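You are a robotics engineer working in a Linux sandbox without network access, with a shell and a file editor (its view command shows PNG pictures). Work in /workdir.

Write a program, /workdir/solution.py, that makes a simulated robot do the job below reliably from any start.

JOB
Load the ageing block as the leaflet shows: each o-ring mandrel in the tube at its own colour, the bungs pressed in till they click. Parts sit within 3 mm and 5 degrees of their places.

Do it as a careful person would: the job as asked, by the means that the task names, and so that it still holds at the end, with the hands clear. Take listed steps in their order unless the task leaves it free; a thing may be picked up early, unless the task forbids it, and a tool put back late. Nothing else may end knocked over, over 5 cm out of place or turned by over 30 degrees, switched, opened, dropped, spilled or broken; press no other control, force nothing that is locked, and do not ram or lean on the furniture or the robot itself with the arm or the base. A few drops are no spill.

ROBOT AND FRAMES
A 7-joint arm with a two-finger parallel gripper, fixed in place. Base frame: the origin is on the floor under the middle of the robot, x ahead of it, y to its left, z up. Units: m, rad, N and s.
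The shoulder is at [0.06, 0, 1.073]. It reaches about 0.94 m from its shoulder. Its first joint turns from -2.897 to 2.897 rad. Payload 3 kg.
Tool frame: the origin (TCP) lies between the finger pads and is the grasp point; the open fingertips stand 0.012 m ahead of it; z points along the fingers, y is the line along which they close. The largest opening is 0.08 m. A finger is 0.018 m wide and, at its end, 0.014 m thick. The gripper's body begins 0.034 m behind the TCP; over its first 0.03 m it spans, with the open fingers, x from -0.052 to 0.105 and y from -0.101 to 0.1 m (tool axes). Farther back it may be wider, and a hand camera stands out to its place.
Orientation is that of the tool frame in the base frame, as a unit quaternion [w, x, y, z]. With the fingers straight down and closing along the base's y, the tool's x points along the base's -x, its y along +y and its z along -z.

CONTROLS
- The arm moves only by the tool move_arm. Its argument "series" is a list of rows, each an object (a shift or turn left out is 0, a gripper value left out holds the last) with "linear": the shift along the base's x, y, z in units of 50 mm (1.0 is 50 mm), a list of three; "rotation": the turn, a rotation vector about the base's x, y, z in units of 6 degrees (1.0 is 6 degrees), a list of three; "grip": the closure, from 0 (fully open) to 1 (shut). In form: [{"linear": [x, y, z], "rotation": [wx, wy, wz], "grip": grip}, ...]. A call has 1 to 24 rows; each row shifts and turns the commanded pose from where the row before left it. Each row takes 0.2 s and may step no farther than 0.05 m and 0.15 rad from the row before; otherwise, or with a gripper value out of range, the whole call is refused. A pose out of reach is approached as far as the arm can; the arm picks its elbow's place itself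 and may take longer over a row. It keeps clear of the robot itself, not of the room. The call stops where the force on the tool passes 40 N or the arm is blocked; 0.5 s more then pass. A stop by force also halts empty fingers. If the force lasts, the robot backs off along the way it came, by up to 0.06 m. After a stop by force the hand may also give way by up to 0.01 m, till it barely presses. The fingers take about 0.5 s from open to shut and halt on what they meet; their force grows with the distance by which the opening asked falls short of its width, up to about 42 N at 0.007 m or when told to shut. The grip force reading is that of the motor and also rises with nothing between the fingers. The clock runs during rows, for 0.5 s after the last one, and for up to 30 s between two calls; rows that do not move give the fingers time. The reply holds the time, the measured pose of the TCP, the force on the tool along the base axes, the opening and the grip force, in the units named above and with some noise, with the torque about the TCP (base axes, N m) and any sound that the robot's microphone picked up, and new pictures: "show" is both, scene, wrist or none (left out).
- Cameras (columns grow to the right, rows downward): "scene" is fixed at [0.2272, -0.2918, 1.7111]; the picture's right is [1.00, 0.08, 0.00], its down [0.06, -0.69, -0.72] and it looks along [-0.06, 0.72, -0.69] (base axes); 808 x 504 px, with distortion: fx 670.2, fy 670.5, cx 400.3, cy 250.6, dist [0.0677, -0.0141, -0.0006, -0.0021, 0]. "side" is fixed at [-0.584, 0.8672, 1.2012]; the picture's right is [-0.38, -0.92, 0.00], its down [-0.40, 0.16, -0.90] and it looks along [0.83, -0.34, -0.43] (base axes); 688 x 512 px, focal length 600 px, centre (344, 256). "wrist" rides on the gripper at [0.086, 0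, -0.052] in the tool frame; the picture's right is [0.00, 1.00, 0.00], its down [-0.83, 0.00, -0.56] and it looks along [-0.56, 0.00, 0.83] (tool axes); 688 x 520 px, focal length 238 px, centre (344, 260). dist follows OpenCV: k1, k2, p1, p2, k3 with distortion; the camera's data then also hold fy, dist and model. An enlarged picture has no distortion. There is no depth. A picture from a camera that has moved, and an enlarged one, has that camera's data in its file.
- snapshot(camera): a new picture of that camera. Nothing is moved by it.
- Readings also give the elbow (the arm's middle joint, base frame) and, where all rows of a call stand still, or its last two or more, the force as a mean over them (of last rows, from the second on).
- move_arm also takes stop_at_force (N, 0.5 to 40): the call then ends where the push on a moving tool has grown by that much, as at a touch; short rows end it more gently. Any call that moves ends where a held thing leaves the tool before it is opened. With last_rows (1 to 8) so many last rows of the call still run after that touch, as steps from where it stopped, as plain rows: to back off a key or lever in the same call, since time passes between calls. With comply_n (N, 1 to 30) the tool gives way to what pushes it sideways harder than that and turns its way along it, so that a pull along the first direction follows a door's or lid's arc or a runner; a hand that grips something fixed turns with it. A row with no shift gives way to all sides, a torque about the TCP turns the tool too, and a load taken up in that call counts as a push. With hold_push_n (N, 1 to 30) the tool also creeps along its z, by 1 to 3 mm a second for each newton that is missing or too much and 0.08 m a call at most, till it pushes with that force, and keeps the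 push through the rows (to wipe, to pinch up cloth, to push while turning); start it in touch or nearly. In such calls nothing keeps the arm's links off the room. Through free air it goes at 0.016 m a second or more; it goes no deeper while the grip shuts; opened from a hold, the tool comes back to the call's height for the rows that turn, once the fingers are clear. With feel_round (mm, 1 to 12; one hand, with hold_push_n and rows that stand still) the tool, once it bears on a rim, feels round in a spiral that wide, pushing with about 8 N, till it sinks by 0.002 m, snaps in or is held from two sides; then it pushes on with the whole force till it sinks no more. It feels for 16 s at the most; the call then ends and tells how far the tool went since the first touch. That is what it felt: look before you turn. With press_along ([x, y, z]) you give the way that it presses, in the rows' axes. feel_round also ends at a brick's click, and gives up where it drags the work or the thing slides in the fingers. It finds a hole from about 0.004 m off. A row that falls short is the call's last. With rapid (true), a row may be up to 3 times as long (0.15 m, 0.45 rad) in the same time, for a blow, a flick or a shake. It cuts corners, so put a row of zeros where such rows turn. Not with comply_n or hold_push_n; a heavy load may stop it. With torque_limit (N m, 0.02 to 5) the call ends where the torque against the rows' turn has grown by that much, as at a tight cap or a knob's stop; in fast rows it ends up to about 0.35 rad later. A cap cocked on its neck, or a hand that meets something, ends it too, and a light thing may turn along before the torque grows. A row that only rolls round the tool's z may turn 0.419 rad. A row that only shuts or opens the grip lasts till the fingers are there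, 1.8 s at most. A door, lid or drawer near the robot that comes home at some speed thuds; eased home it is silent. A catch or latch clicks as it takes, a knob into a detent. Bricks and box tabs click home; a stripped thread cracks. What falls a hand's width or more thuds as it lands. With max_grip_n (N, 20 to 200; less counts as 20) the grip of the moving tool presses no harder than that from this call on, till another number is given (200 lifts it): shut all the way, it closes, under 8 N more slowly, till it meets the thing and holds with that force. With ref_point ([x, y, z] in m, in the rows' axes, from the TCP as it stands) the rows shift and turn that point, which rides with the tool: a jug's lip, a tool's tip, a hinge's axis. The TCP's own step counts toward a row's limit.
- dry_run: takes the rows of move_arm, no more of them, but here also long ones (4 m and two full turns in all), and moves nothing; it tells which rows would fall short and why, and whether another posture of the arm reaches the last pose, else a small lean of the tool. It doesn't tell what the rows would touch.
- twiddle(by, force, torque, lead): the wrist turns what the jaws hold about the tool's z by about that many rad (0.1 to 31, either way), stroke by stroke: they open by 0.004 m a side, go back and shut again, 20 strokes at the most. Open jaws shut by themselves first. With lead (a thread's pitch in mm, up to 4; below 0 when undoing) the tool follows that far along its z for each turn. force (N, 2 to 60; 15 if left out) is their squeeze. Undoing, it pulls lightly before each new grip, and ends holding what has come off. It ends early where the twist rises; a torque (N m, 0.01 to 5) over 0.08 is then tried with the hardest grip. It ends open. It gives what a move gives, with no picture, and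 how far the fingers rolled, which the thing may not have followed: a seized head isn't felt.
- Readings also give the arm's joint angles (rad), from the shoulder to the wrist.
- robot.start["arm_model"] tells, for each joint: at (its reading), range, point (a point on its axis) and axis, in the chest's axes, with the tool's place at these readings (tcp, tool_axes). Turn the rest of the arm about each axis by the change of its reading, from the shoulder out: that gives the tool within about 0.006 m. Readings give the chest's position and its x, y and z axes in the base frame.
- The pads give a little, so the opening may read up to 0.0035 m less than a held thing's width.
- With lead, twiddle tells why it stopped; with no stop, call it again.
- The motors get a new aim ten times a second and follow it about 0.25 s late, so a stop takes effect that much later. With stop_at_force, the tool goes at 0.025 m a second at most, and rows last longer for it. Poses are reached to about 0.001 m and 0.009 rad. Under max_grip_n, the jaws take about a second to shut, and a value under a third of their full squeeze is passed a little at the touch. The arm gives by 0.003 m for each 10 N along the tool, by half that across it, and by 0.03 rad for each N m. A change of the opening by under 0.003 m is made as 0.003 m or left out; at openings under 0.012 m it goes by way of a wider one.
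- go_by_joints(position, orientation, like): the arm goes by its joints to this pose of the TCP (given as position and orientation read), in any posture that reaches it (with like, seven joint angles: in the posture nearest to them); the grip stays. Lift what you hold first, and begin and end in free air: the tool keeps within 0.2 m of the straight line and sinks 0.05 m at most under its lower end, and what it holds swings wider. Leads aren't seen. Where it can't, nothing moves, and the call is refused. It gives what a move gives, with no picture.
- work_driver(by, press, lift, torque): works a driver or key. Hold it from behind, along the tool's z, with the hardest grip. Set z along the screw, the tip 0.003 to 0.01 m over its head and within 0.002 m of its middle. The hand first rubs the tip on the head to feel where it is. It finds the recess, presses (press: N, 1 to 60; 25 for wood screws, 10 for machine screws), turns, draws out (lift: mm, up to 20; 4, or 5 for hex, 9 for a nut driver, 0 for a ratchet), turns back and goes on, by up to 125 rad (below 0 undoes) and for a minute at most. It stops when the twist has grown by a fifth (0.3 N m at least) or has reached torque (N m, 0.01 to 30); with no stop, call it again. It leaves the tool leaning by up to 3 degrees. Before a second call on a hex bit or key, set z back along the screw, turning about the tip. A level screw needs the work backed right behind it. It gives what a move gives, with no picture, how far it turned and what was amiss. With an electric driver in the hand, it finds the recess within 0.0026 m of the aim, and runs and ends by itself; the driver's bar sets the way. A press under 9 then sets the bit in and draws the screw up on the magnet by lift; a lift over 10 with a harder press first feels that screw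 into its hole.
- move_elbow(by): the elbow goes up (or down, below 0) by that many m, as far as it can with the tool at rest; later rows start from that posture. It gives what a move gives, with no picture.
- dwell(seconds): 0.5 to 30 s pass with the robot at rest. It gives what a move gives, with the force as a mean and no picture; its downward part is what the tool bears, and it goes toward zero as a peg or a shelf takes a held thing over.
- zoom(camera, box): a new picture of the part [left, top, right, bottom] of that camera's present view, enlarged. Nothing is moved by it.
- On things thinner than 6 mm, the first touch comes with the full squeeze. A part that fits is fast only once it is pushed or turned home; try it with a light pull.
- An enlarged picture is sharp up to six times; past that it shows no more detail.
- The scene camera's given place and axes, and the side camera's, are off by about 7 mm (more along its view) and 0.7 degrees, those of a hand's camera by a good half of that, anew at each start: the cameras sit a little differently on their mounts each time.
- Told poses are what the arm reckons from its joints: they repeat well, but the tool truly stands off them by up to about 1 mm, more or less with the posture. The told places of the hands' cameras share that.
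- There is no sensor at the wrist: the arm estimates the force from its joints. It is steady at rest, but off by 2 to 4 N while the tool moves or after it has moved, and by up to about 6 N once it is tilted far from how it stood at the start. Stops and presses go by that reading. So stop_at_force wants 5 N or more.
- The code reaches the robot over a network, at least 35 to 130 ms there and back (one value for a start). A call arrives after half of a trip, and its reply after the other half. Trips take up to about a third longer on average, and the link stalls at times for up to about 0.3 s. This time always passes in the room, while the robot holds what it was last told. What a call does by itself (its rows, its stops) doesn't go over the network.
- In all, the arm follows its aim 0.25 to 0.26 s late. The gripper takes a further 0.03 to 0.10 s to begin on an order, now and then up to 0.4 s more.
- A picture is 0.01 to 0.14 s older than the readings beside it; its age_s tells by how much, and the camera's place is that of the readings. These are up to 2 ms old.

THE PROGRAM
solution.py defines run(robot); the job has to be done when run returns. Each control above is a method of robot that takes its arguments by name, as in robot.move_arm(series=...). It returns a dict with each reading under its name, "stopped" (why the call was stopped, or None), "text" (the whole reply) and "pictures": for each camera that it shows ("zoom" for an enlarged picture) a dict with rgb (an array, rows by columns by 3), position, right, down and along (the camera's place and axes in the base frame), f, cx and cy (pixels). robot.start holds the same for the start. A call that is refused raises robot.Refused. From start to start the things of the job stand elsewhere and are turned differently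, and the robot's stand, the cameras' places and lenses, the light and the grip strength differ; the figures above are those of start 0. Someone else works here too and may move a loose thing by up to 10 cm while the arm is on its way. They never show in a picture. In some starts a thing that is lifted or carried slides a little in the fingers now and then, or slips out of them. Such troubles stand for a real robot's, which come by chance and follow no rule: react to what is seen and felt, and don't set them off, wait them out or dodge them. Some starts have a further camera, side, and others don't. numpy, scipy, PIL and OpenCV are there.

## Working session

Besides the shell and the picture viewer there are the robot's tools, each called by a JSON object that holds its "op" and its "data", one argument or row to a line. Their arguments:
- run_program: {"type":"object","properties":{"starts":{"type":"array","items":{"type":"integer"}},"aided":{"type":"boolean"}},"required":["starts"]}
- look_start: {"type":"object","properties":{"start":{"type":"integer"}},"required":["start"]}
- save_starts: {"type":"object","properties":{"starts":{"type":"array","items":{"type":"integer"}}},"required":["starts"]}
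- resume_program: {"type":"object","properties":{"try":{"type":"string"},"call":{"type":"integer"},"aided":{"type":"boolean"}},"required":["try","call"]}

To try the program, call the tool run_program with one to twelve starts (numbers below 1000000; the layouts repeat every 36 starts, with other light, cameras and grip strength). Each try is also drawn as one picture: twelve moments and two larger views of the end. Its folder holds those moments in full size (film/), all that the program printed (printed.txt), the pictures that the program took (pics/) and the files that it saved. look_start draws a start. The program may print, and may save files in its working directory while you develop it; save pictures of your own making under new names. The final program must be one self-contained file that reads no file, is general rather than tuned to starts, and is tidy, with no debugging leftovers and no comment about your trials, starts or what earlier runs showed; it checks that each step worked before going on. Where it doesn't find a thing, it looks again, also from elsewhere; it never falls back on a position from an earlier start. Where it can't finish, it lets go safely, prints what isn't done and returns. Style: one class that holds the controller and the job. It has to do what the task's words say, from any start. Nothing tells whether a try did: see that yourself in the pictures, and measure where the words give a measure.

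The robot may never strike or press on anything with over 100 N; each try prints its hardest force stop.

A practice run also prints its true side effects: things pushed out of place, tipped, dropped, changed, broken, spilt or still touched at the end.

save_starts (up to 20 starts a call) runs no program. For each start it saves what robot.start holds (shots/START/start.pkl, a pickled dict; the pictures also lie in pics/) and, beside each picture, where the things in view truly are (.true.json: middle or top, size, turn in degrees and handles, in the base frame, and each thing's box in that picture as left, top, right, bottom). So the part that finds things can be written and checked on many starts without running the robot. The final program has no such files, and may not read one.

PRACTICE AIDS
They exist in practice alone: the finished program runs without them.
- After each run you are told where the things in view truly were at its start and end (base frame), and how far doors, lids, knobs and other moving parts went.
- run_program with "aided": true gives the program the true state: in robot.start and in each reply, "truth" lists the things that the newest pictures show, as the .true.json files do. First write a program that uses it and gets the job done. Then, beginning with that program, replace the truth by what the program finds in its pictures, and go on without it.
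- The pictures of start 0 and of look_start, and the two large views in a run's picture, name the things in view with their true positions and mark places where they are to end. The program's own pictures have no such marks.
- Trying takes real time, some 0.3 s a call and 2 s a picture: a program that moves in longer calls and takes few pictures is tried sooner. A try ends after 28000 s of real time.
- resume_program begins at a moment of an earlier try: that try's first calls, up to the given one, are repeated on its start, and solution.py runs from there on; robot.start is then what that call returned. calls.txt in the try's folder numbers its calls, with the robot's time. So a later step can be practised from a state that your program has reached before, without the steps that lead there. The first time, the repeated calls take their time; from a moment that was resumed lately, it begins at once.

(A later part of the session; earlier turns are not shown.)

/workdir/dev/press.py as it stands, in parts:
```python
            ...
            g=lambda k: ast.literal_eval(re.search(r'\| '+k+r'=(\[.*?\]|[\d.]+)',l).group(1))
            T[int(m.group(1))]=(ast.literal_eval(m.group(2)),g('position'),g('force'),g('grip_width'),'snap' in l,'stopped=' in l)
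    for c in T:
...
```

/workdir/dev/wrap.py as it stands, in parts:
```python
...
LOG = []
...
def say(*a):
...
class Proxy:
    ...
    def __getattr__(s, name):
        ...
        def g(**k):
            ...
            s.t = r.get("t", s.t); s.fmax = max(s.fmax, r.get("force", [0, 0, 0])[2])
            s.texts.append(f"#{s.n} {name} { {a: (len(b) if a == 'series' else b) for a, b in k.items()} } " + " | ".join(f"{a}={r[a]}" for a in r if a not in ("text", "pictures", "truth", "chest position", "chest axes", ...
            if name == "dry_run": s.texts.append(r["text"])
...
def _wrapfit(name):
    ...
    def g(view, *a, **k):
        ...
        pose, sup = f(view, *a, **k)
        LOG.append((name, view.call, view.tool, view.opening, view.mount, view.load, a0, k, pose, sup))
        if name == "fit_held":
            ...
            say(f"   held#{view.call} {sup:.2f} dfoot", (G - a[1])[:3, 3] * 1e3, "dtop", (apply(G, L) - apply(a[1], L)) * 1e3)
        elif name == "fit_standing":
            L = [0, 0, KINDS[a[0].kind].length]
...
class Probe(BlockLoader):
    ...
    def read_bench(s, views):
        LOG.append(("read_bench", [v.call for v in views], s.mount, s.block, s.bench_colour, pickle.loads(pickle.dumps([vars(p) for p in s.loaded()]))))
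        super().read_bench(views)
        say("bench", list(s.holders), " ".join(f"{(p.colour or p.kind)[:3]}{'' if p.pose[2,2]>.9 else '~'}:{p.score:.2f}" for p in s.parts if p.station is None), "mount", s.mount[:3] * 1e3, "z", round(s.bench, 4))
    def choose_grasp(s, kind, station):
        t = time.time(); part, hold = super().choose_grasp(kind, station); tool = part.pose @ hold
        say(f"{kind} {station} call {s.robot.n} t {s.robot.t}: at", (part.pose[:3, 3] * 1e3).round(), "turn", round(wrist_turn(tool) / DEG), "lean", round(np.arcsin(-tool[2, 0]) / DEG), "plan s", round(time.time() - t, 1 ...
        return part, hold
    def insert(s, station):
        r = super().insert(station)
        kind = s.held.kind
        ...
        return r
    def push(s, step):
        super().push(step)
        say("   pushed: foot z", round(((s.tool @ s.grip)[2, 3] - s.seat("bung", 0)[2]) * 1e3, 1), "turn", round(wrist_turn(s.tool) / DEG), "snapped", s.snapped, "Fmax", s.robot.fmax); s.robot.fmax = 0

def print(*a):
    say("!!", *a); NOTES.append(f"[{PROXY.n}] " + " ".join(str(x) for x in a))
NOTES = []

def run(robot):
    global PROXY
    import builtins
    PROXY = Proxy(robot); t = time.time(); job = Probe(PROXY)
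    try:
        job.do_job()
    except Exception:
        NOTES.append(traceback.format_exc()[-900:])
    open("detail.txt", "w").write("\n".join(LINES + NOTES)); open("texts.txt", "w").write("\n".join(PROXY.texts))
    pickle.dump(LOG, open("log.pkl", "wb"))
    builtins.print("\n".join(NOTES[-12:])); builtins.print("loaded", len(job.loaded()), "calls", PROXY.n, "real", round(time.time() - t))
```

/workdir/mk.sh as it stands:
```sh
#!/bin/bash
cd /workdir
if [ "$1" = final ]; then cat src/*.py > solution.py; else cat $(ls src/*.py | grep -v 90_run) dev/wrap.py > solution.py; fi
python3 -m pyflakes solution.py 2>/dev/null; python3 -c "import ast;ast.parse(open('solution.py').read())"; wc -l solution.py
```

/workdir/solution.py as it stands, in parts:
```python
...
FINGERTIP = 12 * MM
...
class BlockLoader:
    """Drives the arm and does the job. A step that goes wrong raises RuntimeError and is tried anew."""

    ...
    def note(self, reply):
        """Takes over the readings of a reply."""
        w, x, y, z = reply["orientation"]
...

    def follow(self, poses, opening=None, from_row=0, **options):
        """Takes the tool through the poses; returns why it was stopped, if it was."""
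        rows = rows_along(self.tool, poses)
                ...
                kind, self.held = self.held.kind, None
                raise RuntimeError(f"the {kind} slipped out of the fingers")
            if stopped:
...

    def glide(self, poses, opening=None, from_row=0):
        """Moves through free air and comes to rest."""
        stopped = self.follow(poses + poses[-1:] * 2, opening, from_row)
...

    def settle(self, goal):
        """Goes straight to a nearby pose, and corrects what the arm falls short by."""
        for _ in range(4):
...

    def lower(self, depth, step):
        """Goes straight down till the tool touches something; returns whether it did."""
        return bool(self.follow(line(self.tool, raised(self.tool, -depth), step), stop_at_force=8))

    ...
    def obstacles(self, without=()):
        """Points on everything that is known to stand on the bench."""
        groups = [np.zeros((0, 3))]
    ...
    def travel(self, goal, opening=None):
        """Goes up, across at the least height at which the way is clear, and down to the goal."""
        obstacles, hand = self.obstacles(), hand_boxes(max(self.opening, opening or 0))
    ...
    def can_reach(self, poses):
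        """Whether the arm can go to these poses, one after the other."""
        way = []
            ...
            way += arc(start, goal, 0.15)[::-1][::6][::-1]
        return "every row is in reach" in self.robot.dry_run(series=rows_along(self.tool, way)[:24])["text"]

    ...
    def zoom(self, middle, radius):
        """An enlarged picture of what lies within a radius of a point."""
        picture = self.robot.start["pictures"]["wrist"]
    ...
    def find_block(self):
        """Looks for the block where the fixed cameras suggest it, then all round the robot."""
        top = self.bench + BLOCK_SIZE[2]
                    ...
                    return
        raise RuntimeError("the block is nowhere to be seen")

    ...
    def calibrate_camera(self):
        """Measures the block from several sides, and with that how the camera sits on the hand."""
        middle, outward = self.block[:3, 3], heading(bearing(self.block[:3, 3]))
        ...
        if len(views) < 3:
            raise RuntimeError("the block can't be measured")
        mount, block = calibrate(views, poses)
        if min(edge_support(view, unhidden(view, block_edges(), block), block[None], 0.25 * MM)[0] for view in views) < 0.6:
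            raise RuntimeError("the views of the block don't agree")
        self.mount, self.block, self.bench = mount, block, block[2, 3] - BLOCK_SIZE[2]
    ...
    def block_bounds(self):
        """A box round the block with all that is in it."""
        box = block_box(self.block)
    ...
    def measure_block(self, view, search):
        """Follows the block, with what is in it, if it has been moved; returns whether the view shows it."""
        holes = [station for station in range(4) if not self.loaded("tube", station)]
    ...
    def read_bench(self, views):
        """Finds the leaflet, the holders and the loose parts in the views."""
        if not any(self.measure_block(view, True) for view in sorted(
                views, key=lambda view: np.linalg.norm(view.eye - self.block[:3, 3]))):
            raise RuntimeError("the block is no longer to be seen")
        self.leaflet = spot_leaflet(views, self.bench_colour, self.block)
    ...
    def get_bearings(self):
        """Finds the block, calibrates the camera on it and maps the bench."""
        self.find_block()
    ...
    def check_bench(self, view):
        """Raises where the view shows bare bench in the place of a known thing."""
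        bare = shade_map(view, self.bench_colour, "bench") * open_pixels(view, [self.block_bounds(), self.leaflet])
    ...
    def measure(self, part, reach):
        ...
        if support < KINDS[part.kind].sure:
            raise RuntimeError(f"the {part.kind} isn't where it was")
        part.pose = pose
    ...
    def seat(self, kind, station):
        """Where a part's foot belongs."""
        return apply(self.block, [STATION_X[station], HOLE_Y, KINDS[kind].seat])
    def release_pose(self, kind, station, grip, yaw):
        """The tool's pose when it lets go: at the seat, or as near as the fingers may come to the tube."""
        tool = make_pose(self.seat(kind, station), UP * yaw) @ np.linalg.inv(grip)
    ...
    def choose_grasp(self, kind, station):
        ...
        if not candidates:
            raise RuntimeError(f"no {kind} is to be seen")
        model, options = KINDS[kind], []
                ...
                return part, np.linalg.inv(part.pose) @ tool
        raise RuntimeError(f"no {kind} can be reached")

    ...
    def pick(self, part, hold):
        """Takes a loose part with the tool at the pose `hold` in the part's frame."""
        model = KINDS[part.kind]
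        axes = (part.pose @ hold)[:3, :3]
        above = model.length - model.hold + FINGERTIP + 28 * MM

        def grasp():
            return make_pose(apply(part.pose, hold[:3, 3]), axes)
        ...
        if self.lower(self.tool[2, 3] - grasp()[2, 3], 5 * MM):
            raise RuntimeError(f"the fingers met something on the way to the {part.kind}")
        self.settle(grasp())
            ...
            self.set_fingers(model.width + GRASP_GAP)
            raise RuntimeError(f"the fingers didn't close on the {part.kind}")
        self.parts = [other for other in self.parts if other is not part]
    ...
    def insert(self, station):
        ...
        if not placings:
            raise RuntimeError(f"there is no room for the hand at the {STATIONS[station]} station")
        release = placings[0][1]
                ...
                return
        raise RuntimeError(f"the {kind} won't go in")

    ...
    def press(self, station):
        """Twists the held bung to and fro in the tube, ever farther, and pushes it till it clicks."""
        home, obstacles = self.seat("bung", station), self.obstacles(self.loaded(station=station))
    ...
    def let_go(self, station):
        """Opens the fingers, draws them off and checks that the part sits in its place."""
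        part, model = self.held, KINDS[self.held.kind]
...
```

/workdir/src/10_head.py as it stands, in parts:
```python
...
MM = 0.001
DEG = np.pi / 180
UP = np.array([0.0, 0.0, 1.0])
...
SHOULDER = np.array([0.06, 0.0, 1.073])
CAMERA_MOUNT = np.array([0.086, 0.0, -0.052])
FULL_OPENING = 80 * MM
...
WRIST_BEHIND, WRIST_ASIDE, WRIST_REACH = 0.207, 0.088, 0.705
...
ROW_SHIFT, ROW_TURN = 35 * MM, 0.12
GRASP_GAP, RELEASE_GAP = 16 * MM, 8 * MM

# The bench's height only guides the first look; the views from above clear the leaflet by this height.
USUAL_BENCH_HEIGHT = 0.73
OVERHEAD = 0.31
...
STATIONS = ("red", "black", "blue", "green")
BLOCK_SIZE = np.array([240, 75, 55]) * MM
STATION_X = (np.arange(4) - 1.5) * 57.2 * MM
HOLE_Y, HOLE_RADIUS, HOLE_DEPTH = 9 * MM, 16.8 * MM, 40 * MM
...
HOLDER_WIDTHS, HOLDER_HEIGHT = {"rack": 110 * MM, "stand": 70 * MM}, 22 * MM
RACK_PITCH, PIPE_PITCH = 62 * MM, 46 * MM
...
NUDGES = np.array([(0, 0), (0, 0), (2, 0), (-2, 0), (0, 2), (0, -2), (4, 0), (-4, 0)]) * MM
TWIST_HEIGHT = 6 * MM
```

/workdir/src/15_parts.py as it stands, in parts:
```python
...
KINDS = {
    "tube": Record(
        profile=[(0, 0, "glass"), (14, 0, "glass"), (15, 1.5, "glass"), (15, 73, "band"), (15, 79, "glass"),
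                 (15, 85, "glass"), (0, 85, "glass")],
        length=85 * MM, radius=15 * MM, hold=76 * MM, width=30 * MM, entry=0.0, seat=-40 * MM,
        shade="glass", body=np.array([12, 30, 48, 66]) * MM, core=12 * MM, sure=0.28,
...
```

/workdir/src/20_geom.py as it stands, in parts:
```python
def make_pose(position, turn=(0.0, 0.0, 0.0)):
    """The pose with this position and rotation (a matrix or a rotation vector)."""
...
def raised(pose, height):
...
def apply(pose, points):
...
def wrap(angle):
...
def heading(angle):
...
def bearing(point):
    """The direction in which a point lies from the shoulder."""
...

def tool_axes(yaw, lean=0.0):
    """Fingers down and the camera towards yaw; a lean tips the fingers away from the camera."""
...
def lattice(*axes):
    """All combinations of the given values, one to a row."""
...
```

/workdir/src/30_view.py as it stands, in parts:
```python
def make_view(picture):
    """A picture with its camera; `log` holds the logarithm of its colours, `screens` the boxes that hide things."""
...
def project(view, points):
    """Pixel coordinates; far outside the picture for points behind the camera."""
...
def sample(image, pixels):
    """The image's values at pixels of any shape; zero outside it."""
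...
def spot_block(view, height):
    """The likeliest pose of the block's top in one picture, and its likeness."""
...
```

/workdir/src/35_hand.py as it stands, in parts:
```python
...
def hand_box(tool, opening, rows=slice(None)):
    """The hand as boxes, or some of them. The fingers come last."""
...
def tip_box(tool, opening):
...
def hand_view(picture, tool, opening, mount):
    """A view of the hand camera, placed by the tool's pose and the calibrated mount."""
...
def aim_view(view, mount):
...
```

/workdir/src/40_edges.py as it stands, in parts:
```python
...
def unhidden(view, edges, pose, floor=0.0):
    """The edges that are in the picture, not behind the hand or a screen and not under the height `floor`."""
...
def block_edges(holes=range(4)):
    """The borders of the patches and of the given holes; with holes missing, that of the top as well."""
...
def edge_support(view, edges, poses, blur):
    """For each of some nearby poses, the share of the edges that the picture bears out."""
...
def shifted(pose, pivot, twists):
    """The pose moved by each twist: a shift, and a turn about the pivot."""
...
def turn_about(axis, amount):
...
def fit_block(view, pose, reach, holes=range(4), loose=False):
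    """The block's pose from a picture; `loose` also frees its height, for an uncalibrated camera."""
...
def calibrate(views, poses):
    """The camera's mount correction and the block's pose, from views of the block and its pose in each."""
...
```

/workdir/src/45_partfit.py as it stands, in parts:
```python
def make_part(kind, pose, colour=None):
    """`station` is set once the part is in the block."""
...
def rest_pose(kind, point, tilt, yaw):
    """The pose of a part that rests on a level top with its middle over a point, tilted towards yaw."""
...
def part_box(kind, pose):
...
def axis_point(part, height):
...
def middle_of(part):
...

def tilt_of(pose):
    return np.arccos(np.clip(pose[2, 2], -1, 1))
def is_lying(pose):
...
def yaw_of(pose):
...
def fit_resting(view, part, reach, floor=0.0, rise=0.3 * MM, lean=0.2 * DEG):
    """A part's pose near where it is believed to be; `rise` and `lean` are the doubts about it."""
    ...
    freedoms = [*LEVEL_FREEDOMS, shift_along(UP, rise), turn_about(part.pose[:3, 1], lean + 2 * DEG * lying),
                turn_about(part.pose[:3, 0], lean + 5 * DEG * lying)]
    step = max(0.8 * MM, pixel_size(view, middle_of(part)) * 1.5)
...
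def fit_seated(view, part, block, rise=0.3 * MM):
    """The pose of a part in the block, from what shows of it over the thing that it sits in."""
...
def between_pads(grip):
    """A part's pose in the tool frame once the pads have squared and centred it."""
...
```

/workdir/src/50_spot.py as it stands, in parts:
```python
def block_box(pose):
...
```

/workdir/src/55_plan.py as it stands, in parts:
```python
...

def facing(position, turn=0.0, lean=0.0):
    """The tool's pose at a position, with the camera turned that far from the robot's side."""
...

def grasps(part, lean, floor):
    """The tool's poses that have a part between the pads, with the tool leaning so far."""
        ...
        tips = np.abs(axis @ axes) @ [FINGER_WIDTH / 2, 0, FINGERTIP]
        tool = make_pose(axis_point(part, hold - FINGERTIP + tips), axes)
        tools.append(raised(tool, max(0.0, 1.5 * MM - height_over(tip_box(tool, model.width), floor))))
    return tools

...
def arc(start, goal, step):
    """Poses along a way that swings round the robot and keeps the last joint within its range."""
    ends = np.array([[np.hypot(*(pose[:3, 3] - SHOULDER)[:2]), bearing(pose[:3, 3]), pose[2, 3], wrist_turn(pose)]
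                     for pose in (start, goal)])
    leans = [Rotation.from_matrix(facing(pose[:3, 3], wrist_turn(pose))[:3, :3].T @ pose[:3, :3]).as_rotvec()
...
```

```bash
cd /workdir && cat > src/60_ctrl.py <<'EOF'
class BlockLoader:
    """Drives the arm and does the job. A step that goes wrong raises RuntimeError and is tried anew."""

    def __init__(self, robot):
        self.robot = robot
        self.snapped = False
        self.note(robot.start)
        self.camera_axes = make_view(robot.start["pictures"]["wrist"]).axes @ self.tool[:3, :3]
        self.mount = np.zeros(6)
        self.bench, self.bench_colour = USUAL_BENCH_HEIGHT, None
        self.block = self.leaflet = None
        self.holders, self.parts, self.bench_spots = {}, [], None
        self.held = self.grip = self.lost_at = None
        self.clicked = set()

    # Moving

    def note(self, reply):
        """Takes over the readings of a reply."""
        w, x, y, z = reply["orientation"]
        self.tool = make_pose(reply["position"], Rotation.from_quat([x, y, z, w]).as_matrix())
        self.opening, self.force = reply["grip_width"], np.array(reply["force"])
        self.snapped |= any(sound in str(reply.get("heard")) for sound in ("snap", "click"))
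        return reply

    def follow(self, poses, opening=None, from_row=0, **options):
        """Takes the tool through the poses; returns why it was stopped, if it was."""
        rows = rows_along(self.tool, poses)
        if opening is not None:
            rows[from_row]["grip"] = 1 - opening / FULL_OPENING
        for first in range(0, len(rows), 24):
            stopped = self.note(self.robot.move_arm(series=rows[first: first + 24], **options))["stopped"]
            if self.held and ("left the tool" in str(stopped) or self.opening < 0.5 * KINDS[self.held.kind].width):
                kind, self.held, self.lost_at = self.held.kind, None, self.tool[:3, 3]
                raise RuntimeError(f"the {kind} slipped out of the fingers")
            if stopped:
                return stopped
        return None

    def glide(self, poses, opening=None, from_row=0):
        """Moves through free air and comes to rest."""
        stopped = self.follow(poses + poses[-1:] * 2, opening, from_row)
        if stopped:
            raise RuntimeError(stopped)

    def settle(self, goal):
        """Goes straight to a nearby pose, and corrects what the arm falls short by."""
        for _ in range(3):
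            self.glide(line(self.tool, goal, 10 * MM))
            if np.linalg.norm((self.tool - goal)[:2, 3]) < 0.6 * MM:
                break

    def rise(self, height):
        self.glide(line(self.tool, raised(self.tool, height), 12 * MM))

    def lower(self, depth, step):
        """Goes straight down till the tool touches something; returns whether it did."""
        return bool(self.follow(line(self.tool, raised(self.tool, -depth), step), stop_at_force=8))

    def push(self, force):
        """Pushes down till something clicks or the force is reached, easing off any sideways load; then unloads."""
        start, at_rest, sent = self.tool, self.force, np.zeros(3)
        while not self.snapped and self.force[2] < force and sent[2] > -40 * MM:
            shift = ((start - self.tool)[:3, 3] + (self.force - at_rest) * 0.3 * MM) * [1, 1, 0] - UP * 2.5 * MM
            sent += shift
            if self.follow(line(self.tool, make_pose(shift) @ self.tool, 1.5 * MM)):
                return
        self.glide(line(self.tool, make_pose((self.tool - start)[:3, 3] - sent) @ self.tool, 5 * MM))

    def set_fingers(self, opening):
        self.follow([self.tool], opening)

    def obstacles(self, without=()):
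        """Points on everything that is known to stand on the bench."""
        groups = [np.zeros((0, 3))]
        if self.leaflet:
            groups += [box_points(self.leaflet, 15 * MM, 5 * MM), box_points(block_box(self.block), 9 * MM)]
        groups += [box_points(holder, 9 * MM, 1 * MM) for holder in self.holders.values()]
        groups += [apply(part.pose, hull_points(part.kind)) for part in self.parts
                   if not any(part is other for other in without)]
        return np.concatenate(groups)

    def travel(self, goal, opening=None):
        """Goes up, across at the least height at which the way is clear, and down to the goal."""
        obstacles = self.obstacles()

        def is_clear(tool):
            boxes = [hand_box(tool, max(self.opening, opening or 0))]
            boxes += [part_box(self.held.kind, tool @ self.grip)] if self.held else []
            return all(min(clearance(box, obstacles), height_over(box, self.bench)) > 12 * MM for box in boxes)

        for height in max(self.tool[2, 3], goal[2, 3]) + np.arange(0, 0.4, 0.015):
            start, end = (raised(pose, height - pose[2, 3]) for pose in (self.tool, goal))
            if all(map(is_clear, arc(start, end, 10 * MM))):
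                break
        rise = line(self.tool, start, 25 * MM) + [start]
        self.glide(rise + arc(start, end, ROW_SHIFT) + [end] + line(end, goal, 25 * MM), opening, len(rise))

    def can_reach(self, poses):
        """Whether the arm can go to these poses, one after the other."""
        way = []
        for start, goal in zip([self.tool] + poses, poses):
            way += arc(start, goal, 0.15)[::-1][::6][::-1]
        return "every row is in reach" in self.robot.dry_run(series=rows_along(self.tool, way)[:24])["text"]

    # Looking

    def view_of(self, picture):
        view = hand_view(picture, self.tool, self.opening, self.mount)
        if self.held and self.held.kind != "tube":
            view.screens = [part_box(self.held.kind, self.tool @ self.grip)]
        return view

    def look(self):
        return self.view_of(self.robot.snapshot(camera="wrist")["pictures"]["wrist"])

    def zoom(self, middle, radius):
        """An enlarged picture of what lies within a radius of a point."""
        picture = self.robot.start["pictures"]["wrist"]
        local = self.camera_axes @ (apply(np.linalg.inv(self.tool), middle) - CAMERA_MOUNT - self.mount[:3])
        size = np.array(picture["rgb"].shape[1::-1])
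        half = min(picture["f"] * radius / local[2], size[1] / 2)
        pixel = np.clip([picture["cx"], picture["cy"]] + picture["f"] * local[:2] / local[2], half, size - half)
        reply = self.robot.zoom(camera="wrist", box=[int(round(edge)) for edge in (*pixel - half, *pixel + half)])
        return self.view_of(reply["pictures"]["zoom"])

    def look_from(self, angle, radius, height=OVERHEAD, turn=0.0):
        """A view from above, at a bearing and distance from the shoulder."""
        goal = facing(SHOULDER * [1, 1, 0] + heading(angle) * np.clip(radius, 0.34, 0.74) + UP * (self.bench + height), turn)
        if pose_cost(goal, FULL_OPENING, self.obstacles(), self.bench) == np.inf:
            goal = raised(goal, OVERHEAD - height)
        self.travel(goal, None if self.held else FULL_OPENING)
        return self.look()

    def find_block(self):
        """Looks for the block where the fixed cameras suggest it, then all round the robot."""
        top = self.bench + BLOCK_SIZE[2]
        hints = [spot_block(make_view(picture), top) for picture in self.robot.start["pictures"].values()]
        places = [polar(pose[:3, 3]) for likeness, pose in sorted(hints, key=lambda hint: -hint[0]) if likeness > 0.5]
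        places += [(angle * DEG, 0.55) for angle in (0, 45, 90, -45, -90)]
        for place in places:
            likeness, pose = spot_block(self.look_from(*place), top)
            if likeness > 0.6:
                self.block = pose
                return
        raise RuntimeError("the block is nowhere to be seen")

    def tour(self, swing):
        """Views of the bench from a near and a far arc."""
        angle, radius = polar(self.block[:3, 3])
        near, far = np.clip(radius - 0.2, 0.36, 0.44), radius + 0.03
        side = 1 if bearing(self.tool[:3, 3]) > angle else -1
        return [self.look_from(angle + side * share * swing, distance)
                for distance, share in ((near, 1), (near, 0), (near, -1), (far, -0.8), (far, 0), (far, 0.8))]

    def calibrate_camera(self):
        """Measures the block from several sides, and with that how the camera sits on the hand."""
        middle, outward = self.block[:3, 3], heading(bearing(self.block[:3, 3]))
        views, poses = [], []
        for turn, lean, back, height in ((0, 0, 30, 170), (70, 0, 50, 150), (0, 25, 80, 150), (-70, 0, 50, 150),
                                         (0, -15, 30, 140)):
            goal = facing(middle - outward * back * MM + UP * height * MM, turn * DEG, lean * DEG)
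            if pose_cost(goal, FULL_OPENING, self.obstacles(), self.bench) < np.inf:
                self.travel(goal)
                view = self.zoom(middle, 0.105)
                pose, support = fit_block(view, self.block, 16 * MM, loose=True)
                if support > 0.6:
                    views.append(view)
                    poses.append(pose)
        if len(views) < 3:
            raise RuntimeError("the block can't be measured")
        mount, block = calibrate(views, poses)
        if min(edge_support(view, unhidden(view, block_edges(), block), block[None], 0.25 * MM)[0] for view in views) < 0.6:
            raise RuntimeError("the views of the block don't agree")
        self.mount, self.block, self.bench = mount, block, block[2, 3] - BLOCK_SIZE[2]

    def loaded(self, kind=None, station=None):
        return [part for part in self.parts if part.station is not None
                and kind in (None, part.kind) and station in (None, part.station)]

    def block_bounds(self):
        """A box round the block with all that is in it."""
        box = block_box(self.block)
        box.high[2] = max([top_of(part)[2] - self.block[2, 3] for part in self.loaded()], default=0.0)
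        return box

    def fit_loaded_block(self, view, pose, reach):
        """The block's pose near a given one, from what the parts in it leave to be seen."""
        move = pose @ np.linalg.inv(self.block)
        screens = [part_box(part.kind, move @ part.pose) for part in self.loaded() if part.kind != "tube"]
        view = Record(**{**vars(view), "screens": view.screens + screens})
        return fit_block(view, pose, reach, [station for station in range(4) if not self.loaded("tube", station)])

    def measure_block(self, view):
        """Follows the block, with what is in it, if it has been moved; returns whether the view shows it."""
        pose, support = self.fit_loaded_block(view, self.block, 4 * MM)
        if support < 0.55:
            likeness, spotted = spot_block(view, self.block[2, 3])
            if likeness > 0.4:
                pose, support = self.fit_loaded_block(view, spotted, 10 * MM)
        if support < 0.55:
            return False
        move = pose @ np.linalg.inv(self.block)
        holes = apply(self.block, lattice(STATION_X, [HOLE_Y], [0.0]))
        if np.abs(apply(move, holes) - holes).max() > 3 * MM:
            self.block = pose
            for part in self.loaded():
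                part.pose = move @ part.pose
        return True

    def read_bench(self, views):
        """Finds the leaflet, the holders and the loose parts in the views."""
        if not any(map(self.measure_block, sorted(views, key=lambda view: np.linalg.norm(view.eye - self.block[:3, 3])))):
            raise RuntimeError("the block is no longer to be seen")
        self.leaflet = spot_leaflet(views, self.bench_colour, self.block)
        chart = make_chart(views, self.bench_colour, self.block[:3, 3], 0.6, self.bench, [self.block_bounds(), self.leaflet])
        self.holders, self.parts = {}, self.loaded()
        for name in HOLDER_WIDTHS:
            holder = spot_holder(chart, name, self.holders.values())
            if holder:
                self.holders[name] = holder
        sorts = [(kind, colour) for kind in KINDS for colour in (STATIONS if kind == "mandrel" else [None])]
        standing = {sort: self.pipes_in_stand(views) if sort[0] == "pipe" else spot_standing(chart, *sort)
                    for sort in sorts if self.missing(*sort)}
        for candidates in standing.values():
            self.adopt(candidates, 1.0)
        for sort, candidates in standing.items():
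            if self.missing(*sort):
                self.adopt(candidates + spot_fallen(chart, *sort, self.is_free), 0.75)

    def missing(self, kind, colour):
        known = self.parts + [self.held] * bool(self.held)
        return (1 if colour else 4) - sum((part.kind, part.colour) == (kind, colour) for part in known)

    def pipes_in_stand(self, views):
        if "stand" not in self.holders:
            return []
        feet = apply(self.holders["stand"].pose, lattice(*[[-PIPE_PITCH / 2, PIPE_PITCH / 2]] * 2, [5 * MM]))
        return [confirm_part(views, make_part("pipe", make_pose(foot)), 4.5 * MM, self.bench + HOLDER_HEIGHT)
                for foot in feet]

    def is_free(self, point):
        """Whether a point is within reach, and no known part, the block or the leaflet is there."""
        return (stretch(facing(point)) < WRIST_REACH + 0.17
                and min(box_distance(box, point) for box in (self.block_bounds(), self.leaflet)) > 3 * MM
                and all(box_distance(part_box(part.kind, part.pose), point).min() > 3 * MM for part in self.parts))

    def adopt(self, candidates, strictness):
        """Adds the best of the candidates to the known parts, as long as such parts are missing."""
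        for part in sorted(candidates, key=lambda part: -part.score):
            if (self.missing(part.kind, part.colour) and part.score > strictness * KINDS[part.kind].sure
                    and self.is_free(middle_of(part))):
                if part.kind == "tube" and self.holder_of(part):
                    part.pose = raised(part.pose, 4 * MM)
                self.parts.append(part)

    def holder_of(self, part):
        """The holder in which a part stands, if any."""
        holder = self.holders.get({"tube": "rack", "pipe": "stand"}.get(part.kind))
        return holder if holder and not is_lying(part.pose) and box_distance(holder, part.pose[:3, 3]) < 1 * MM else None

    def get_bearings(self):
        """Finds the block, calibrates the camera on it and maps the bench."""
        self.find_block()
        views = self.tour(30 * DEG)
        self.bench_colour = bench_colour(views, self.block)
        self.leaflet = spot_leaflet(views, self.bench_colour, self.block)
        self.calibrate_camera()
        for view in views:
            aim_view(view, self.mount)
        self.read_bench(views)
        feet = np.array([[*part.pose[:2, 3], self.bench] for part in self.parts]).reshape(-1, 3)
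        self.bench_spots = (feet[:, None] + feet).reshape(-1, 3) / 2

    def check_bench(self, view):
        """Raises where the view shows bare bench in the place of a known thing."""
        bare = shade_map(view, self.bench_colour, "bench") * open_pixels(view, [self.block_bounds(), self.leaflet])
        things = [(part.kind, apply(part.pose, KINDS[part.kind].body[:, None] * UP)) for part in self.parts
                  if part.station is None and part.kind != "pipe"]
        things += [(name, apply(box.pose, lattice(*[[-0.01, 0.01]] * 2, [HOLDER_HEIGHT])))
                   for name, box in self.holders.items()]
        for name, points in things:
            if np.linalg.norm(points[0] - view.eye) < 0.4 and sample(bare, project(view, points)).mean() > 0.6:
                raise RuntimeError(f"a {name} isn't where it was")

    def measure(self, part, reach):
        """Measures a part from close by."""
        view = self.zoom(middle_of(part), KINDS[part.kind].length / 2 + 20 * MM)
        if part.station is None:
            floor = self.bench + HOLDER_HEIGHT if self.holder_of(part) else 0.0
            pose, support = fit_resting(view, part, reach, floor, 0.7 * MM)
        else:
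            pose, support = fit_seated(view, part, self.block, 0.9 * MM)
        if support < KINDS[part.kind].sure:
            raise RuntimeError(f"the {part.kind} isn't where it was")
        part.pose = pose

    def is_seated(self, kind, station):
        """Looks from where the hand is whether a part is in its place, and if so takes it as loaded.

        A bung counts as soon as it stands in the tube's mouth.
        """
        model, proud = KINDS[kind], 6 * MM * (kind == "bung" and station not in self.clicked)
        part = make_part(kind, make_pose(self.seat(kind, station) + UP * proud), STATIONS[station] if kind == "mandrel" else None)
        view = self.zoom(top_of(part) - UP * 20 * MM, 45 * MM)
        pose, support = fit_seated(view, part, self.block, 2 * MM + proud)
        offset = (pose - part.pose)[:3, 3]
        if support < 0.9 * model.sure or np.hypot(*offset[:2]) > 3.5 * MM or abs(offset[2]) > 3 * MM + proud:
            return False
        part.pose = make_pose([*apply(pose, UP * model.length)[:2], (pose if proud else part.pose)[2, 3]])
        part.station = station
        self.parts.append(part)
        return True

    def look_into(self, kind, station):
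        """Looks from several sides whether a part is in its place."""
        above = self.seat("bung", station) + UP * 0.11
        for turn in np.array([0, 60, -60]) * DEG:
            goal = facing(above, turn, 10 * DEG)
            if pose_cost(goal, RELEASE_GAP, self.obstacles(), self.bench) < np.inf:
                self.travel(goal, 40 * MM)
                if self.is_seated(kind, station):
                    return

    # Planning

    def seat(self, kind, station):
        """Where a part's foot belongs."""
        return apply(self.block, [STATION_X[station], HOLE_Y, KINDS[kind].seat])

    def release_pose(self, kind, station, grip, yaw):
        """The tool's pose when it lets go: at the seat, or as near as the fingers may come to the tube."""
        tool = make_pose(self.seat(kind, station), UP * yaw) @ np.linalg.inv(grip)
        if kind == "mandrel":
            rim = self.block[2, 3] + KINDS[kind].entry
            tool = raised(tool, 2.5 * MM - height_over(tip_box(tool, KINDS[kind].width), rim))
        return tool

    def placings(self, kind, station, grip):
        """The tool's poses for setting a part in, with their costs, cheapest first. A bung wants room to twist."""
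        obstacles = self.obstacles(self.loaded(station=station))
        tools = [self.release_pose(kind, station, grip, yaw) for yaw in np.arange(0, 360, 10) * DEG]
        costs = np.array([pose_cost(tool, KINDS[kind].width + RELEASE_GAP, obstacles, self.bench)
                          + (tool[:3, 1] @ self.block[:3, 1]) ** 4 for tool in tools])
        if kind == "bung":
            room = sum(np.cumprod([np.roll(costs, side * step) < np.inf for step in range(1, 10)], axis=0).sum(0)
                       for side in (-1, 1))
            costs += np.maximum(10 - room, 0)
        return cheapest(zip(costs, tools))

    def parkings(self, kind, grip, obstacles):
        """The tool's poses for putting a part down on open bench, best of all upright, and its poses after that."""
        model, options, spots = KINDS[kind], [], self.bench_spots
        low = obstacles[obstacles[:, 2] < self.bench + 0.1]
        room = np.array([np.linalg.norm((low - spot)[:, :2], axis=1).min() - abs(polar(spot)[1] - 0.48) / 4 for spot in spots])
        for _ in range(3):
            spot = spots[room.argmax()]
            room[np.linalg.norm(spots - spot, axis=1) < 50 * MM] = -1
            for tilt, side, yaw in itertools.product((*model.rights, 90, 105), (-1, 1), np.arange(0, 360, 20) * DEG):
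                pose = rest_pose(kind, spot, side * tilt * DEG, yaw)
                tool = pose @ np.linalg.inv(grip)
                fall = max(0.0, 3 * MM - height_over(hand_box(tool, model.width), self.bench))
                if fall > (4 if tilt < 90 else 15) * MM or clearance(part_box(kind, pose), obstacles) < 10 * MM:
                    continue
                cost = pose_cost(raised(tool, fall), model.width + GRASP_GAP, obstacles, self.bench) + tilt / 10 + fall * 200
                rest = rest_pose(kind, spot, side * model.falls[0] * DEG * (tilt >= 90), yaw)
                if tilt >= 90 and cost < np.inf:
                    cost += 5 + min(pose_cost(regrasp, model.width + GRASP_GAP, obstacles, self.bench) for regrasp
                                    in grasps(make_part(kind, rest), -45 * DEG, self.bench) if regrasp[:3, 2] @ rest[:3, 2] < 0)
                options.append((cost, raised(tool, fall), rest))
        return cheapest(options)

    def choose_grasp(self, kind, station):
        """The part to take next for a station, and the tool's pose in that part's frame.

        A fallen part that can't go straight to the station is taken so that it can be put down better.
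        """
        colour = STATIONS[station] if kind == "mandrel" else None
        candidates = [part for part in self.parts if (part.kind, part.colour, part.station) == (kind, colour, None)]
        if not candidates:
            raise RuntimeError(f"no {kind} is to be seen")
        for direct in (True, False):
            options = []
            for lean in LEANS:
                if options and min(option[0] for option in options) < 16 * (1 - np.cos(lean)):
                    break
                options += self.grasp_options(candidates, lean, station if direct else None)
            options = cheapest(options)
            for _, part, tool, release in options[:3] + options[3:60:4]:
                if self.can_reach([raised(tool, 0.05), tool, raised(release, 0.08), release]):
                    return part, np.linalg.inv(part.pose) @ tool
        raise RuntimeError(f"no {kind} can be reached")

    def grasp_options(self, candidates, lean, station):
        """Grasps with this lean that lead to the station or, without one, to the bench: cost, part, grasp, release."""
        options, ends = [], {}
        for part in candidates:
            obstacles, itself = self.obstacles([part]), apply(part.pose, hull_points(part.kind))
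            for tool in grasps(part, lean, self.bench):
                cost = pose_cost(tool, KINDS[part.kind].width + GRASP_GAP, obstacles, self.bench)
                if cost == np.inf or clearance(hand_box(tool, FULL_OPENING), itself) < 3 * MM:
                    continue
                grip = between_pads(np.linalg.inv(tool) @ part.pose)
                key = tuple(grip.round(2).flat)
                if key not in ends:
                    ends[key] = (self.parkings(part.kind, grip, obstacles) if station is None
                                 else self.placings(part.kind, station, grip))
                options += [(cost + end[0], part, tool, end[1]) for end in ends[key][:1]]
        return options

    # Handling

    def pick(self, part, hold):
        """Takes a part with the tool at the pose `hold` in the part's frame."""
        model, axes = KINDS[part.kind], (part.pose @ hold)[:3, :3]

        def grasp():
            tool = make_pose(apply(part.pose, hold[:3, 3]), axes)
            if is_lying(part.pose):
                tool[:3, :3] = make_pose([0, 0, 0], UP * (yaw_of(part.pose @ hold) - yaw_of(tool)))[:3, :3] @ axes
            return raised(tool, max(0.0, 1.5 * MM - height_over(tip_box(tool, model.width), self.bench)))

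        above = 28 * MM - height_over(tip_box(grasp(), model.width), apply(part.pose, hull_points(part.kind))[:, 2].max())
        self.travel(raised(grasp(), above), model.width + GRASP_GAP)
        self.check_bench(self.look())
        self.measure(part, 8 * MM)
        self.glide(line(self.tool, raised(grasp(), above - 20 * MM), 10 * MM))
        if self.lower(self.tool[2, 3] - grasp()[2, 3], 5 * MM):
            raise RuntimeError(f"the fingers met something on the way to the {part.kind}")
        self.settle(grasp())
        self.measure(part, 3 * MM)
        if np.linalg.norm((self.tool - grasp())[:2, 3]) > 1.2 * MM:
            self.settle(grasp())
        grip = np.linalg.inv(self.tool) @ part.pose
        self.set_fingers(0.0)
        if not 0.65 * model.width < self.opening < 2 * model.radius + 2 * MM:
            self.set_fingers(model.width + GRASP_GAP)
            raise RuntimeError(f"the fingers didn't close on the {part.kind}")
        self.parts = [other for other in self.parts if other is not part]
        self.held, self.grip, part.station = part, between_pads(grip), None

    def put_down(self):
        """Puts the held part down on open bench, upright if it can stand."""
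        part, model = self.held, KINDS[self.held.kind]
        for _ in range(3):
            options = self.parkings(part.kind, self.grip, self.obstacles())
            option = next((option for option in options[:20] if self.can_reach([raised(option[1], 0.05), option[1]])), None)
            if option is None:
                raise RuntimeError(f"there is nowhere to put the {part.kind} down")
            _, release, rest = option
            pose = release @ self.grip
            self.travel(raised(release, 30 * MM))
            self.sight(self.tool[:3, 3])
            if np.abs(release @ self.grip - pose)[:3, 2].max() < 8 * DEG:
                break
        release = pose @ np.linalg.inv(self.grip)
        release = raised(release, max(0.0, 2 * MM - height_over(hand_box(release, model.width), self.bench)))
        self.settle(raised(release, 15 * MM))
        self.lower(15 * MM, 2.5 * MM)
        self.held, part.pose = None, rest
        self.set_fingers(model.width + GRASP_GAP)
        self.parts.append(part)
        self.rise(model.length + 30 * MM)

    def fetch(self, kind, station):
        """Gets a part into the fingers so that it can be set into the station."""
        for _ in range(4):
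            self.pick(*self.choose_grasp(kind, station))
            if self.placings(kind, station, self.grip):
                return
            self.put_down()
        raise RuntimeError(f"the {kind} can't be held so that it goes in")

    def sight(self, point):
        """Measures how the part sits in the fingers, in a picture that also shows a point; returns that view."""
        ends = np.vstack([apply(self.tool @ self.grip, [[0, 0, 0], UP * KINDS[self.held.kind].length]), point])
        middle = (ends.min(0) + ends.max(0)) / 2
        view = self.zoom(middle, np.linalg.norm(ends - middle, axis=1).max() + 20 * MM)
        screens, view.screens = view.screens, []
        self.grip = follow_grip(view, self.held, self.grip)
        view.screens = [part_box(self.held.kind, self.tool @ self.grip) for _ in screens]
        return view

    def find_entry(self, station):
        """The middle of the opening that the held part goes into, or None where that isn't in its place."""
        kind = self.held.kind
        entry = self.seat(kind, station) + UP * (KINDS[kind].entry - KINDS[kind].seat)
        view = self.sight(entry)
        if kind == "tube":
            pose, support = self.fit_loaded_block(view, self.block, 3 * MM)
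            found, sure = apply(pose, [STATION_X[station], HOLE_Y, 0]), 0.5
        else:
            under = self.loaded("bung" if kind == "pipe" else "tube", station)[0]
            pose, support = fit_seated(view, under, self.block)
            found, sure = apply(pose, UP * KINDS[under.kind].length), KINDS[under.kind].sure
        return found if support > sure and np.linalg.norm((found - entry)[:2]) < 4.5 * MM else None

    def approach(self, station):
        """Carries the held part over its station; returns the middle of the opening that it goes into."""
        kind, model = self.held.kind, KINDS[self.held.kind]
        for attempt in range(4):
            placings = self.placings(kind, station, self.grip)
            release = next((tool for _, tool in placings[3 * attempt // 2:] or placings if self.can_reach([tool])), None)
            if release is None:
                raise RuntimeError(f"there is no room for the hand at the {STATIONS[station]} station")
            planned, block = release @ self.grip, self.block
            self.travel(raised(release, self.block[2, 3] + model.entry + 28 * MM - planned[2, 3]))
            self.measure_block(self.look())
            if block is self.block:
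                entry = self.find_entry(station)
                if entry is not None and tilt_of(release @ self.grip) < 8 * DEG:
                    return entry
        raise RuntimeError(f"the {STATIONS[station]} station isn't where it was")

    def insert(self, station):
        """Lowers the held part into its station, trying a little aside where it catches on the rim."""
        kind, entry = self.held.kind, self.approach(station)
        for nudge in NUDGES:
            self.glide(line(self.tool, plumb(self.tool, self.grip, entry + UP * 7 * MM), 10 * MM))
            self.sight(entry)
            yaw = yaw_of(self.tool @ self.grip)
            self.settle(plumb(self.tool, self.grip, entry + UP * 5 * MM + apply(make_pose([0, 0, 0], UP * yaw), [*nudge, 0])))
            release = self.release_pose(kind, station, self.grip, yaw)[2, 3]
            self.snapped = False
            self.lower(self.tool[2, 3] - release + {"mandrel": 0.0, "bung": -TWIST_HEIGHT}.get(kind, 3 * MM), 2.5 * MM)
            if kind == "bung" and self.tool[2, 3] - release > TWIST_HEIGHT + 2 * MM:
                self.push(28)
            if self.snapped or self.tool[2, 3] - release < (TWIST_HEIGHT + 3 * MM if kind == "bung" else 3 * MM):
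                return
            self.rise(max(entry[2] + 7 * MM - (self.tool @ self.grip)[2, 3], 5 * MM))
        raise RuntimeError(f"the {kind} won't go in")

    def press(self, station):
        """Twists the held bung to and fro in the tube, ever farther, and pushes it till it clicks."""
        home, obstacles = self.seat("bung", station), self.obstacles(self.loaded(station=station))
        start = raised(self.tool, home[2] - (self.tool @ self.grip)[2, 3])

        def twisted(angle):
            return shifted(start, (start @ self.grip)[:3, 3], turn_about(UP, angle)[None])[0]

        def room(side):
            fits = [pose_cost(twisted(side * angle), self.opening + RELEASE_GAP, obstacles, self.bench) < np.inf
                    for angle in np.arange(5, 150, 5) * DEG]
            return np.cumprod(fits).sum() * 5 * DEG

        rooms = {side: room(side) for side in (-1, 1)}
        side, angle = max(rooms, key=rooms.get), 0.0
        for reach, force in ((80, 30), (80, 34), (150, 36), (150, 36)):
            if self.snapped:
                break
            goal = side * min(reach * DEG, rooms[side])
            while abs(goal) > 10 * DEG and not self.can_reach([twisted(goal)]):
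                goal *= 0.7
            turns = np.linspace(angle, goal, int(abs(goal - angle) / ROW_TURN) + 2)
            self.glide([raised(twisted(turn), TWIST_HEIGHT) for turn in turns])
            side, angle = -side, goal
            self.push(force)
        if self.snapped:
            self.clicked.add(station)

    def regrip(self, station):
        """Takes hold of a bung that stands in its tube."""
        part, obstacles = self.loaded("bung", station)[0], self.obstacles(self.loaded(station=station))
        options = cheapest((pose_cost(tool, KINDS["bung"].width + GRASP_GAP, obstacles, self.bench), tool)
                           for lean in LEANS[:5] for tool in grasps(part, lean, self.bench))
        tool = next((tool for _, tool in options[:20] if self.can_reach([tool])), None)
        if tool is None:
            raise RuntimeError("the bung can't be reached")
        self.pick(part, np.linalg.inv(part.pose) @ tool)
        self.snapped = False

    def let_go(self, station):
        """Opens the fingers, draws them off and checks that the part sits in its place."""
        kind, self.held = self.held.kind, None
        self.set_fingers(KINDS[kind].width + RELEASE_GAP)
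        top = self.block[2, 3] + max(KINDS[kind].entry, KINDS[kind].seat + KINDS[kind].length)
        self.rise(top + 45 * MM - self.tool[2, 3])
        if not self.is_seated(kind, station):
            raise RuntimeError(f"the {kind} isn't seen in its place")

    # The job

    def is_done(self, kind, station):
        return bool(self.loaded(kind, station)) and (kind != "bung" or station in self.clicked)

    def recover(self, kind, station, attempt):
        """After a setback: frees the hand, looks into the station and maps the bench anew."""
        if self.held:
            self.put_down()
        self.parts = [part for part in self.parts if (part.kind, part.station) != (kind, station)]
        self.look_into(kind, station)
        if self.loaded(kind, station):
            return
        views = self.tour((24 + 12 * (attempt % 3)) * DEG)
        if self.lost_at is not None:
            angle, radius = polar(self.lost_at)
            views += [self.look_from(angle + aside / radius, radius + ahead, 0.21)
                      for aside, ahead in ((0.08, 0.03), (0.0, -0.08), (-0.08, 0.03))]
        self.read_bench(views)

    def load(self, kind, station):
        """Sets one part into a station, trying anew after a setback."""
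        for attempt in range(7):
            try:
                if attempt:
                    self.recover(kind, station, attempt)
                if self.is_done(kind, station):
                    return
                if self.loaded(kind, station):
                    self.regrip(station)
                else:
                    self.fetch(kind, station)
                    self.insert(station)
                if kind == "bung":
                    self.press(station)
                self.let_go(station)
                if self.is_done(kind, station):
                    return
                raise RuntimeError("the bung didn't click")
            except (RuntimeError, self.robot.Refused) as trouble:
                print(f"{STATIONS[station]} station: {trouble}")

    def do_job(self):
        self.get_bearings()
        for depth, kind in enumerate(KINDS):
            for station in range(4):
                if len(self.loaded(station=station)) == depth:
                    self.load(kind, station)
        self.look_from(bearing(self.block[:3, 3]), 0.45)


EOF
cat > src/90_run.py <<'EOF'
def run(robot):
    BlockLoader(robot).do_job()
EOF
python3 - <<'EOF'
def sub(p,a,b,n=1):
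    s=open(p).read(); assert a in s,(p,a); open(p,'w').write(s.replace(a,b) if n==0 else s.replace(a,b,n))
sub('src/20_geom.py','def tool_axes(','''def polar(point):
    """A point's bearing, and its level distance from the shoulder."""
    return bearing(point), np.hypot(*(point - SHOULDER)[:2])


def tool_axes(''')
sub('src/45_partfit.py','def tilt_of(','''def top_of(part):
    return axis_point(part, KINDS[part.kind].length)


def tilt_of(''')
sub('src/55_plan.py','def grasps(','''def cheapest(options):
    """Those of the options, each beginning with its cost, that can be had at all, cheapest first."""
    return sorted((option for option in options if option[0] < np.inf), key=lambda option: option[0])


def grasps(''')
sub('src/55_plan.py','''[[np.hypot(*(pose[:3, 3] - SHOULDER)[:2]), bearing(pose[:3, 3]), pose[2, 3], wrist_turn(pose)]
                     for pose in (start, goal)])''','''[[*polar(pose[:3, 3])[::-1], pose[2, 3], wrist_turn(pose)] for pose in (start, goal)])''')
sub('src/10_head.py','GRASP_GAP, RELEASE_GAP = 16 * MM, 8 * MM\n','GRASP_GAP, RELEASE_GAP = 16 * MM, 8 * MM\nLEANS = np.array([0, 12, -12, 24, -24, 32, -32, 39, -39, 45, -45, 50, -50]) * DEG\n')
p='dev/wrap.py'
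sub(p,'view.mount, view.load, a0','view.mount, None, a0')
sub(p,'"fit_standing"','"fit_resting"',0)
sub(p,'''    def push(s, step):
        super().push(step)''','''    def put_down(s):
        say("put down call", s.robot.n); super().put_down(); p = s.parts[-1]; say("   rest", p.pose[:3, 3] * 1e3, "tilt", round(tilt_of(p.pose) / DEG))
    def is_seated(s, kind, station):
        r = super().is_seated(kind, station)
        if not r: say("   not seated", kind, station)
        return r
    def push(s, step):
        super().push(step)''')
sub(p,'''        say(f"{kind} {station} call''','''        say(f"{kind} {station} tilt {round(tilt_of(part.pose) / DEG)} call''')
sub(p,'''        LOG.append(("read_bench", [v.call for v in views], s.mount, s.block, s.bench_colour, pickle.loads(pickle.dumps([vars(p) for p in s.loaded()]))))
''','''        LOG.append(("read_bench", [v.call for v in views], pickle.loads(pickle.dumps({k: v for k, v in vars(s).items() if k != "robot"})), s.robot.truth))
''')
sub(p,'''"mount", s.mount[:3] * 1e3, "z", round(s.bench, 4))''','''"call", s.robot.n)
        for p in s.parts:
            if tilt_of(p.pose) > .2: say("   fallen", p.kind, middle_of(p) * 1e3, "tilt", round(tilt_of(p.pose) / DEG), "yaw", round(yaw_of(p.pose) / DEG))''')
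sub(p,'''    def insert(s, station):
        r = super().insert(station)''','''    def load(s, kind, station):
        LOG.append(("state", s.robot.n, pickle.loads(pickle.dumps({k: v for k, v in vars(s).items() if k != "robot"}))))
        super().load(kind, station)
    def insert(s, station):
        r = super().insert(station)''')
sub(p,'''builtins.print("loaded", len(job.loaded()),''','''builtins.print("loaded", len(job.loaded()), "clicked", len(job.clicked),''')
EOF
grep -n "box_distance" src/50_spot.py | head -3; ./mk.sh
```

```text
16:def box_distance(box, points):
171:        if support > best[1] and all(box_distance(box, pose[:3, 3]) > 25 * MM for box in taken):
1727 solution.py
```

```bash
cd /workdir && python3 - <<'EOF'
def sub(p,a,b,n=1):
    s=open(p).read(); assert a in s,(p,a); open(p,'w').write(s.replace(a,b) if n==0 else s.replace(a,b,n))
p='src/60_ctrl.py'
sub(p,'''        model, axes = KINDS[part.kind], (part.pose @ hold)[:3, :3]

        def grasp():
            tool = make_pose(apply(part.pose, hold[:3, 3]), axes)
            if is_lying(part.pose):
                tool[:3, :3] = make_pose([0, 0, 0], UP * (yaw_of(part.pose @ hold) - yaw_of(tool)))[:3, :3] @ axes
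            return raised(tool, max(0.0, 1.5 * MM - height_over(tip_box(tool, model.width), self.bench)))
''','''        model = KINDS[part.kind]

        def grasp():
            return off_floor(part.pose @ hold, self.bench)
''')
p='src/55_plan.py'
sub(p,'''        tool = make_pose(axis_point(part, hold - FINGERTIP + tips), axes)
        tools.append(raised(tool, max(0.0, 1.5 * MM - height_over(tip_box(tool, model.width), floor))))
''','''        tools.append(off_floor(make_pose(axis_point(part, hold - FINGERTIP + tips), axes), floor))
''')
sub(p,'def grasps(','''def off_floor(tool, floor):
    """The tool's pose, raised as far as needed for the fingertips to clear a level."""
    return raised(tool, max(0.0, 1.5 * MM - height_over(tip_box(tool, 0.0), floor)))


def grasps(''')
p='src/45_partfit.py'
sub(p,'''                turn_about(part.pose[:3, 0], lean + 5 * DEG * lying)]''','''                turn_about(UP, 5 * DEG) if lying else turn_about(part.pose[:3, 0], lean)]''')
p='dev/wrap.py'
sub(p,'''    PROXY = Proxy(robot); t = time.time(); job = Probe(PROXY)
    try:
        job.do_job()
''','''    PROXY = Proxy(robot); t = time.time()
    if STATE:
        import base64, zlib
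        PROXY.start = {**robot.move_arm(series=[{}]), "pictures": robot.snapshot(camera="wrist")["pictures"]}
    job = Probe(PROXY)
    if STATE:
        vars(job).update({k: v for k, v in pickle.loads(zlib.decompress(base64.b64decode(STATE))).items() if k not in ("tool", "opening", "force")})
        job.get_bearings = lambda: None
    try:
        EXPERIMENT(job)
''')
sub(p,"NOTES = []\n","NOTES = []\nSTATE = None\nEXPERIMENT = lambda job: job.do_job()\n")
EOF
cat > dev/mkresume.py <<'EOF'
# mkresume.py RUN INDEX [experiment.py]: solution.py that goes on from the INDEXth load of RUN
import sys,pickle,base64,zlib,subprocess
run,index=sys.argv[1],int(sys.argv[2])
st=[l for l in pickle.load(open(f'/workdir/runs/{run}/log.pkl','rb')) if l[0]=='state'][index]
subprocess.run(['/workdir/mk.sh'])
with open('/workdir/solution.py','a') as f:
    f.write(f"\nSTATE = {base64.b64encode(zlib.compress(pickle.dumps(st[2])))!r}\n")
    if len(sys.argv)>3: f.write(open(sys.argv[3]).read())
print('resume at call',st[1])
EOF
./mk.sh
```

```text
1737 solution.py
```

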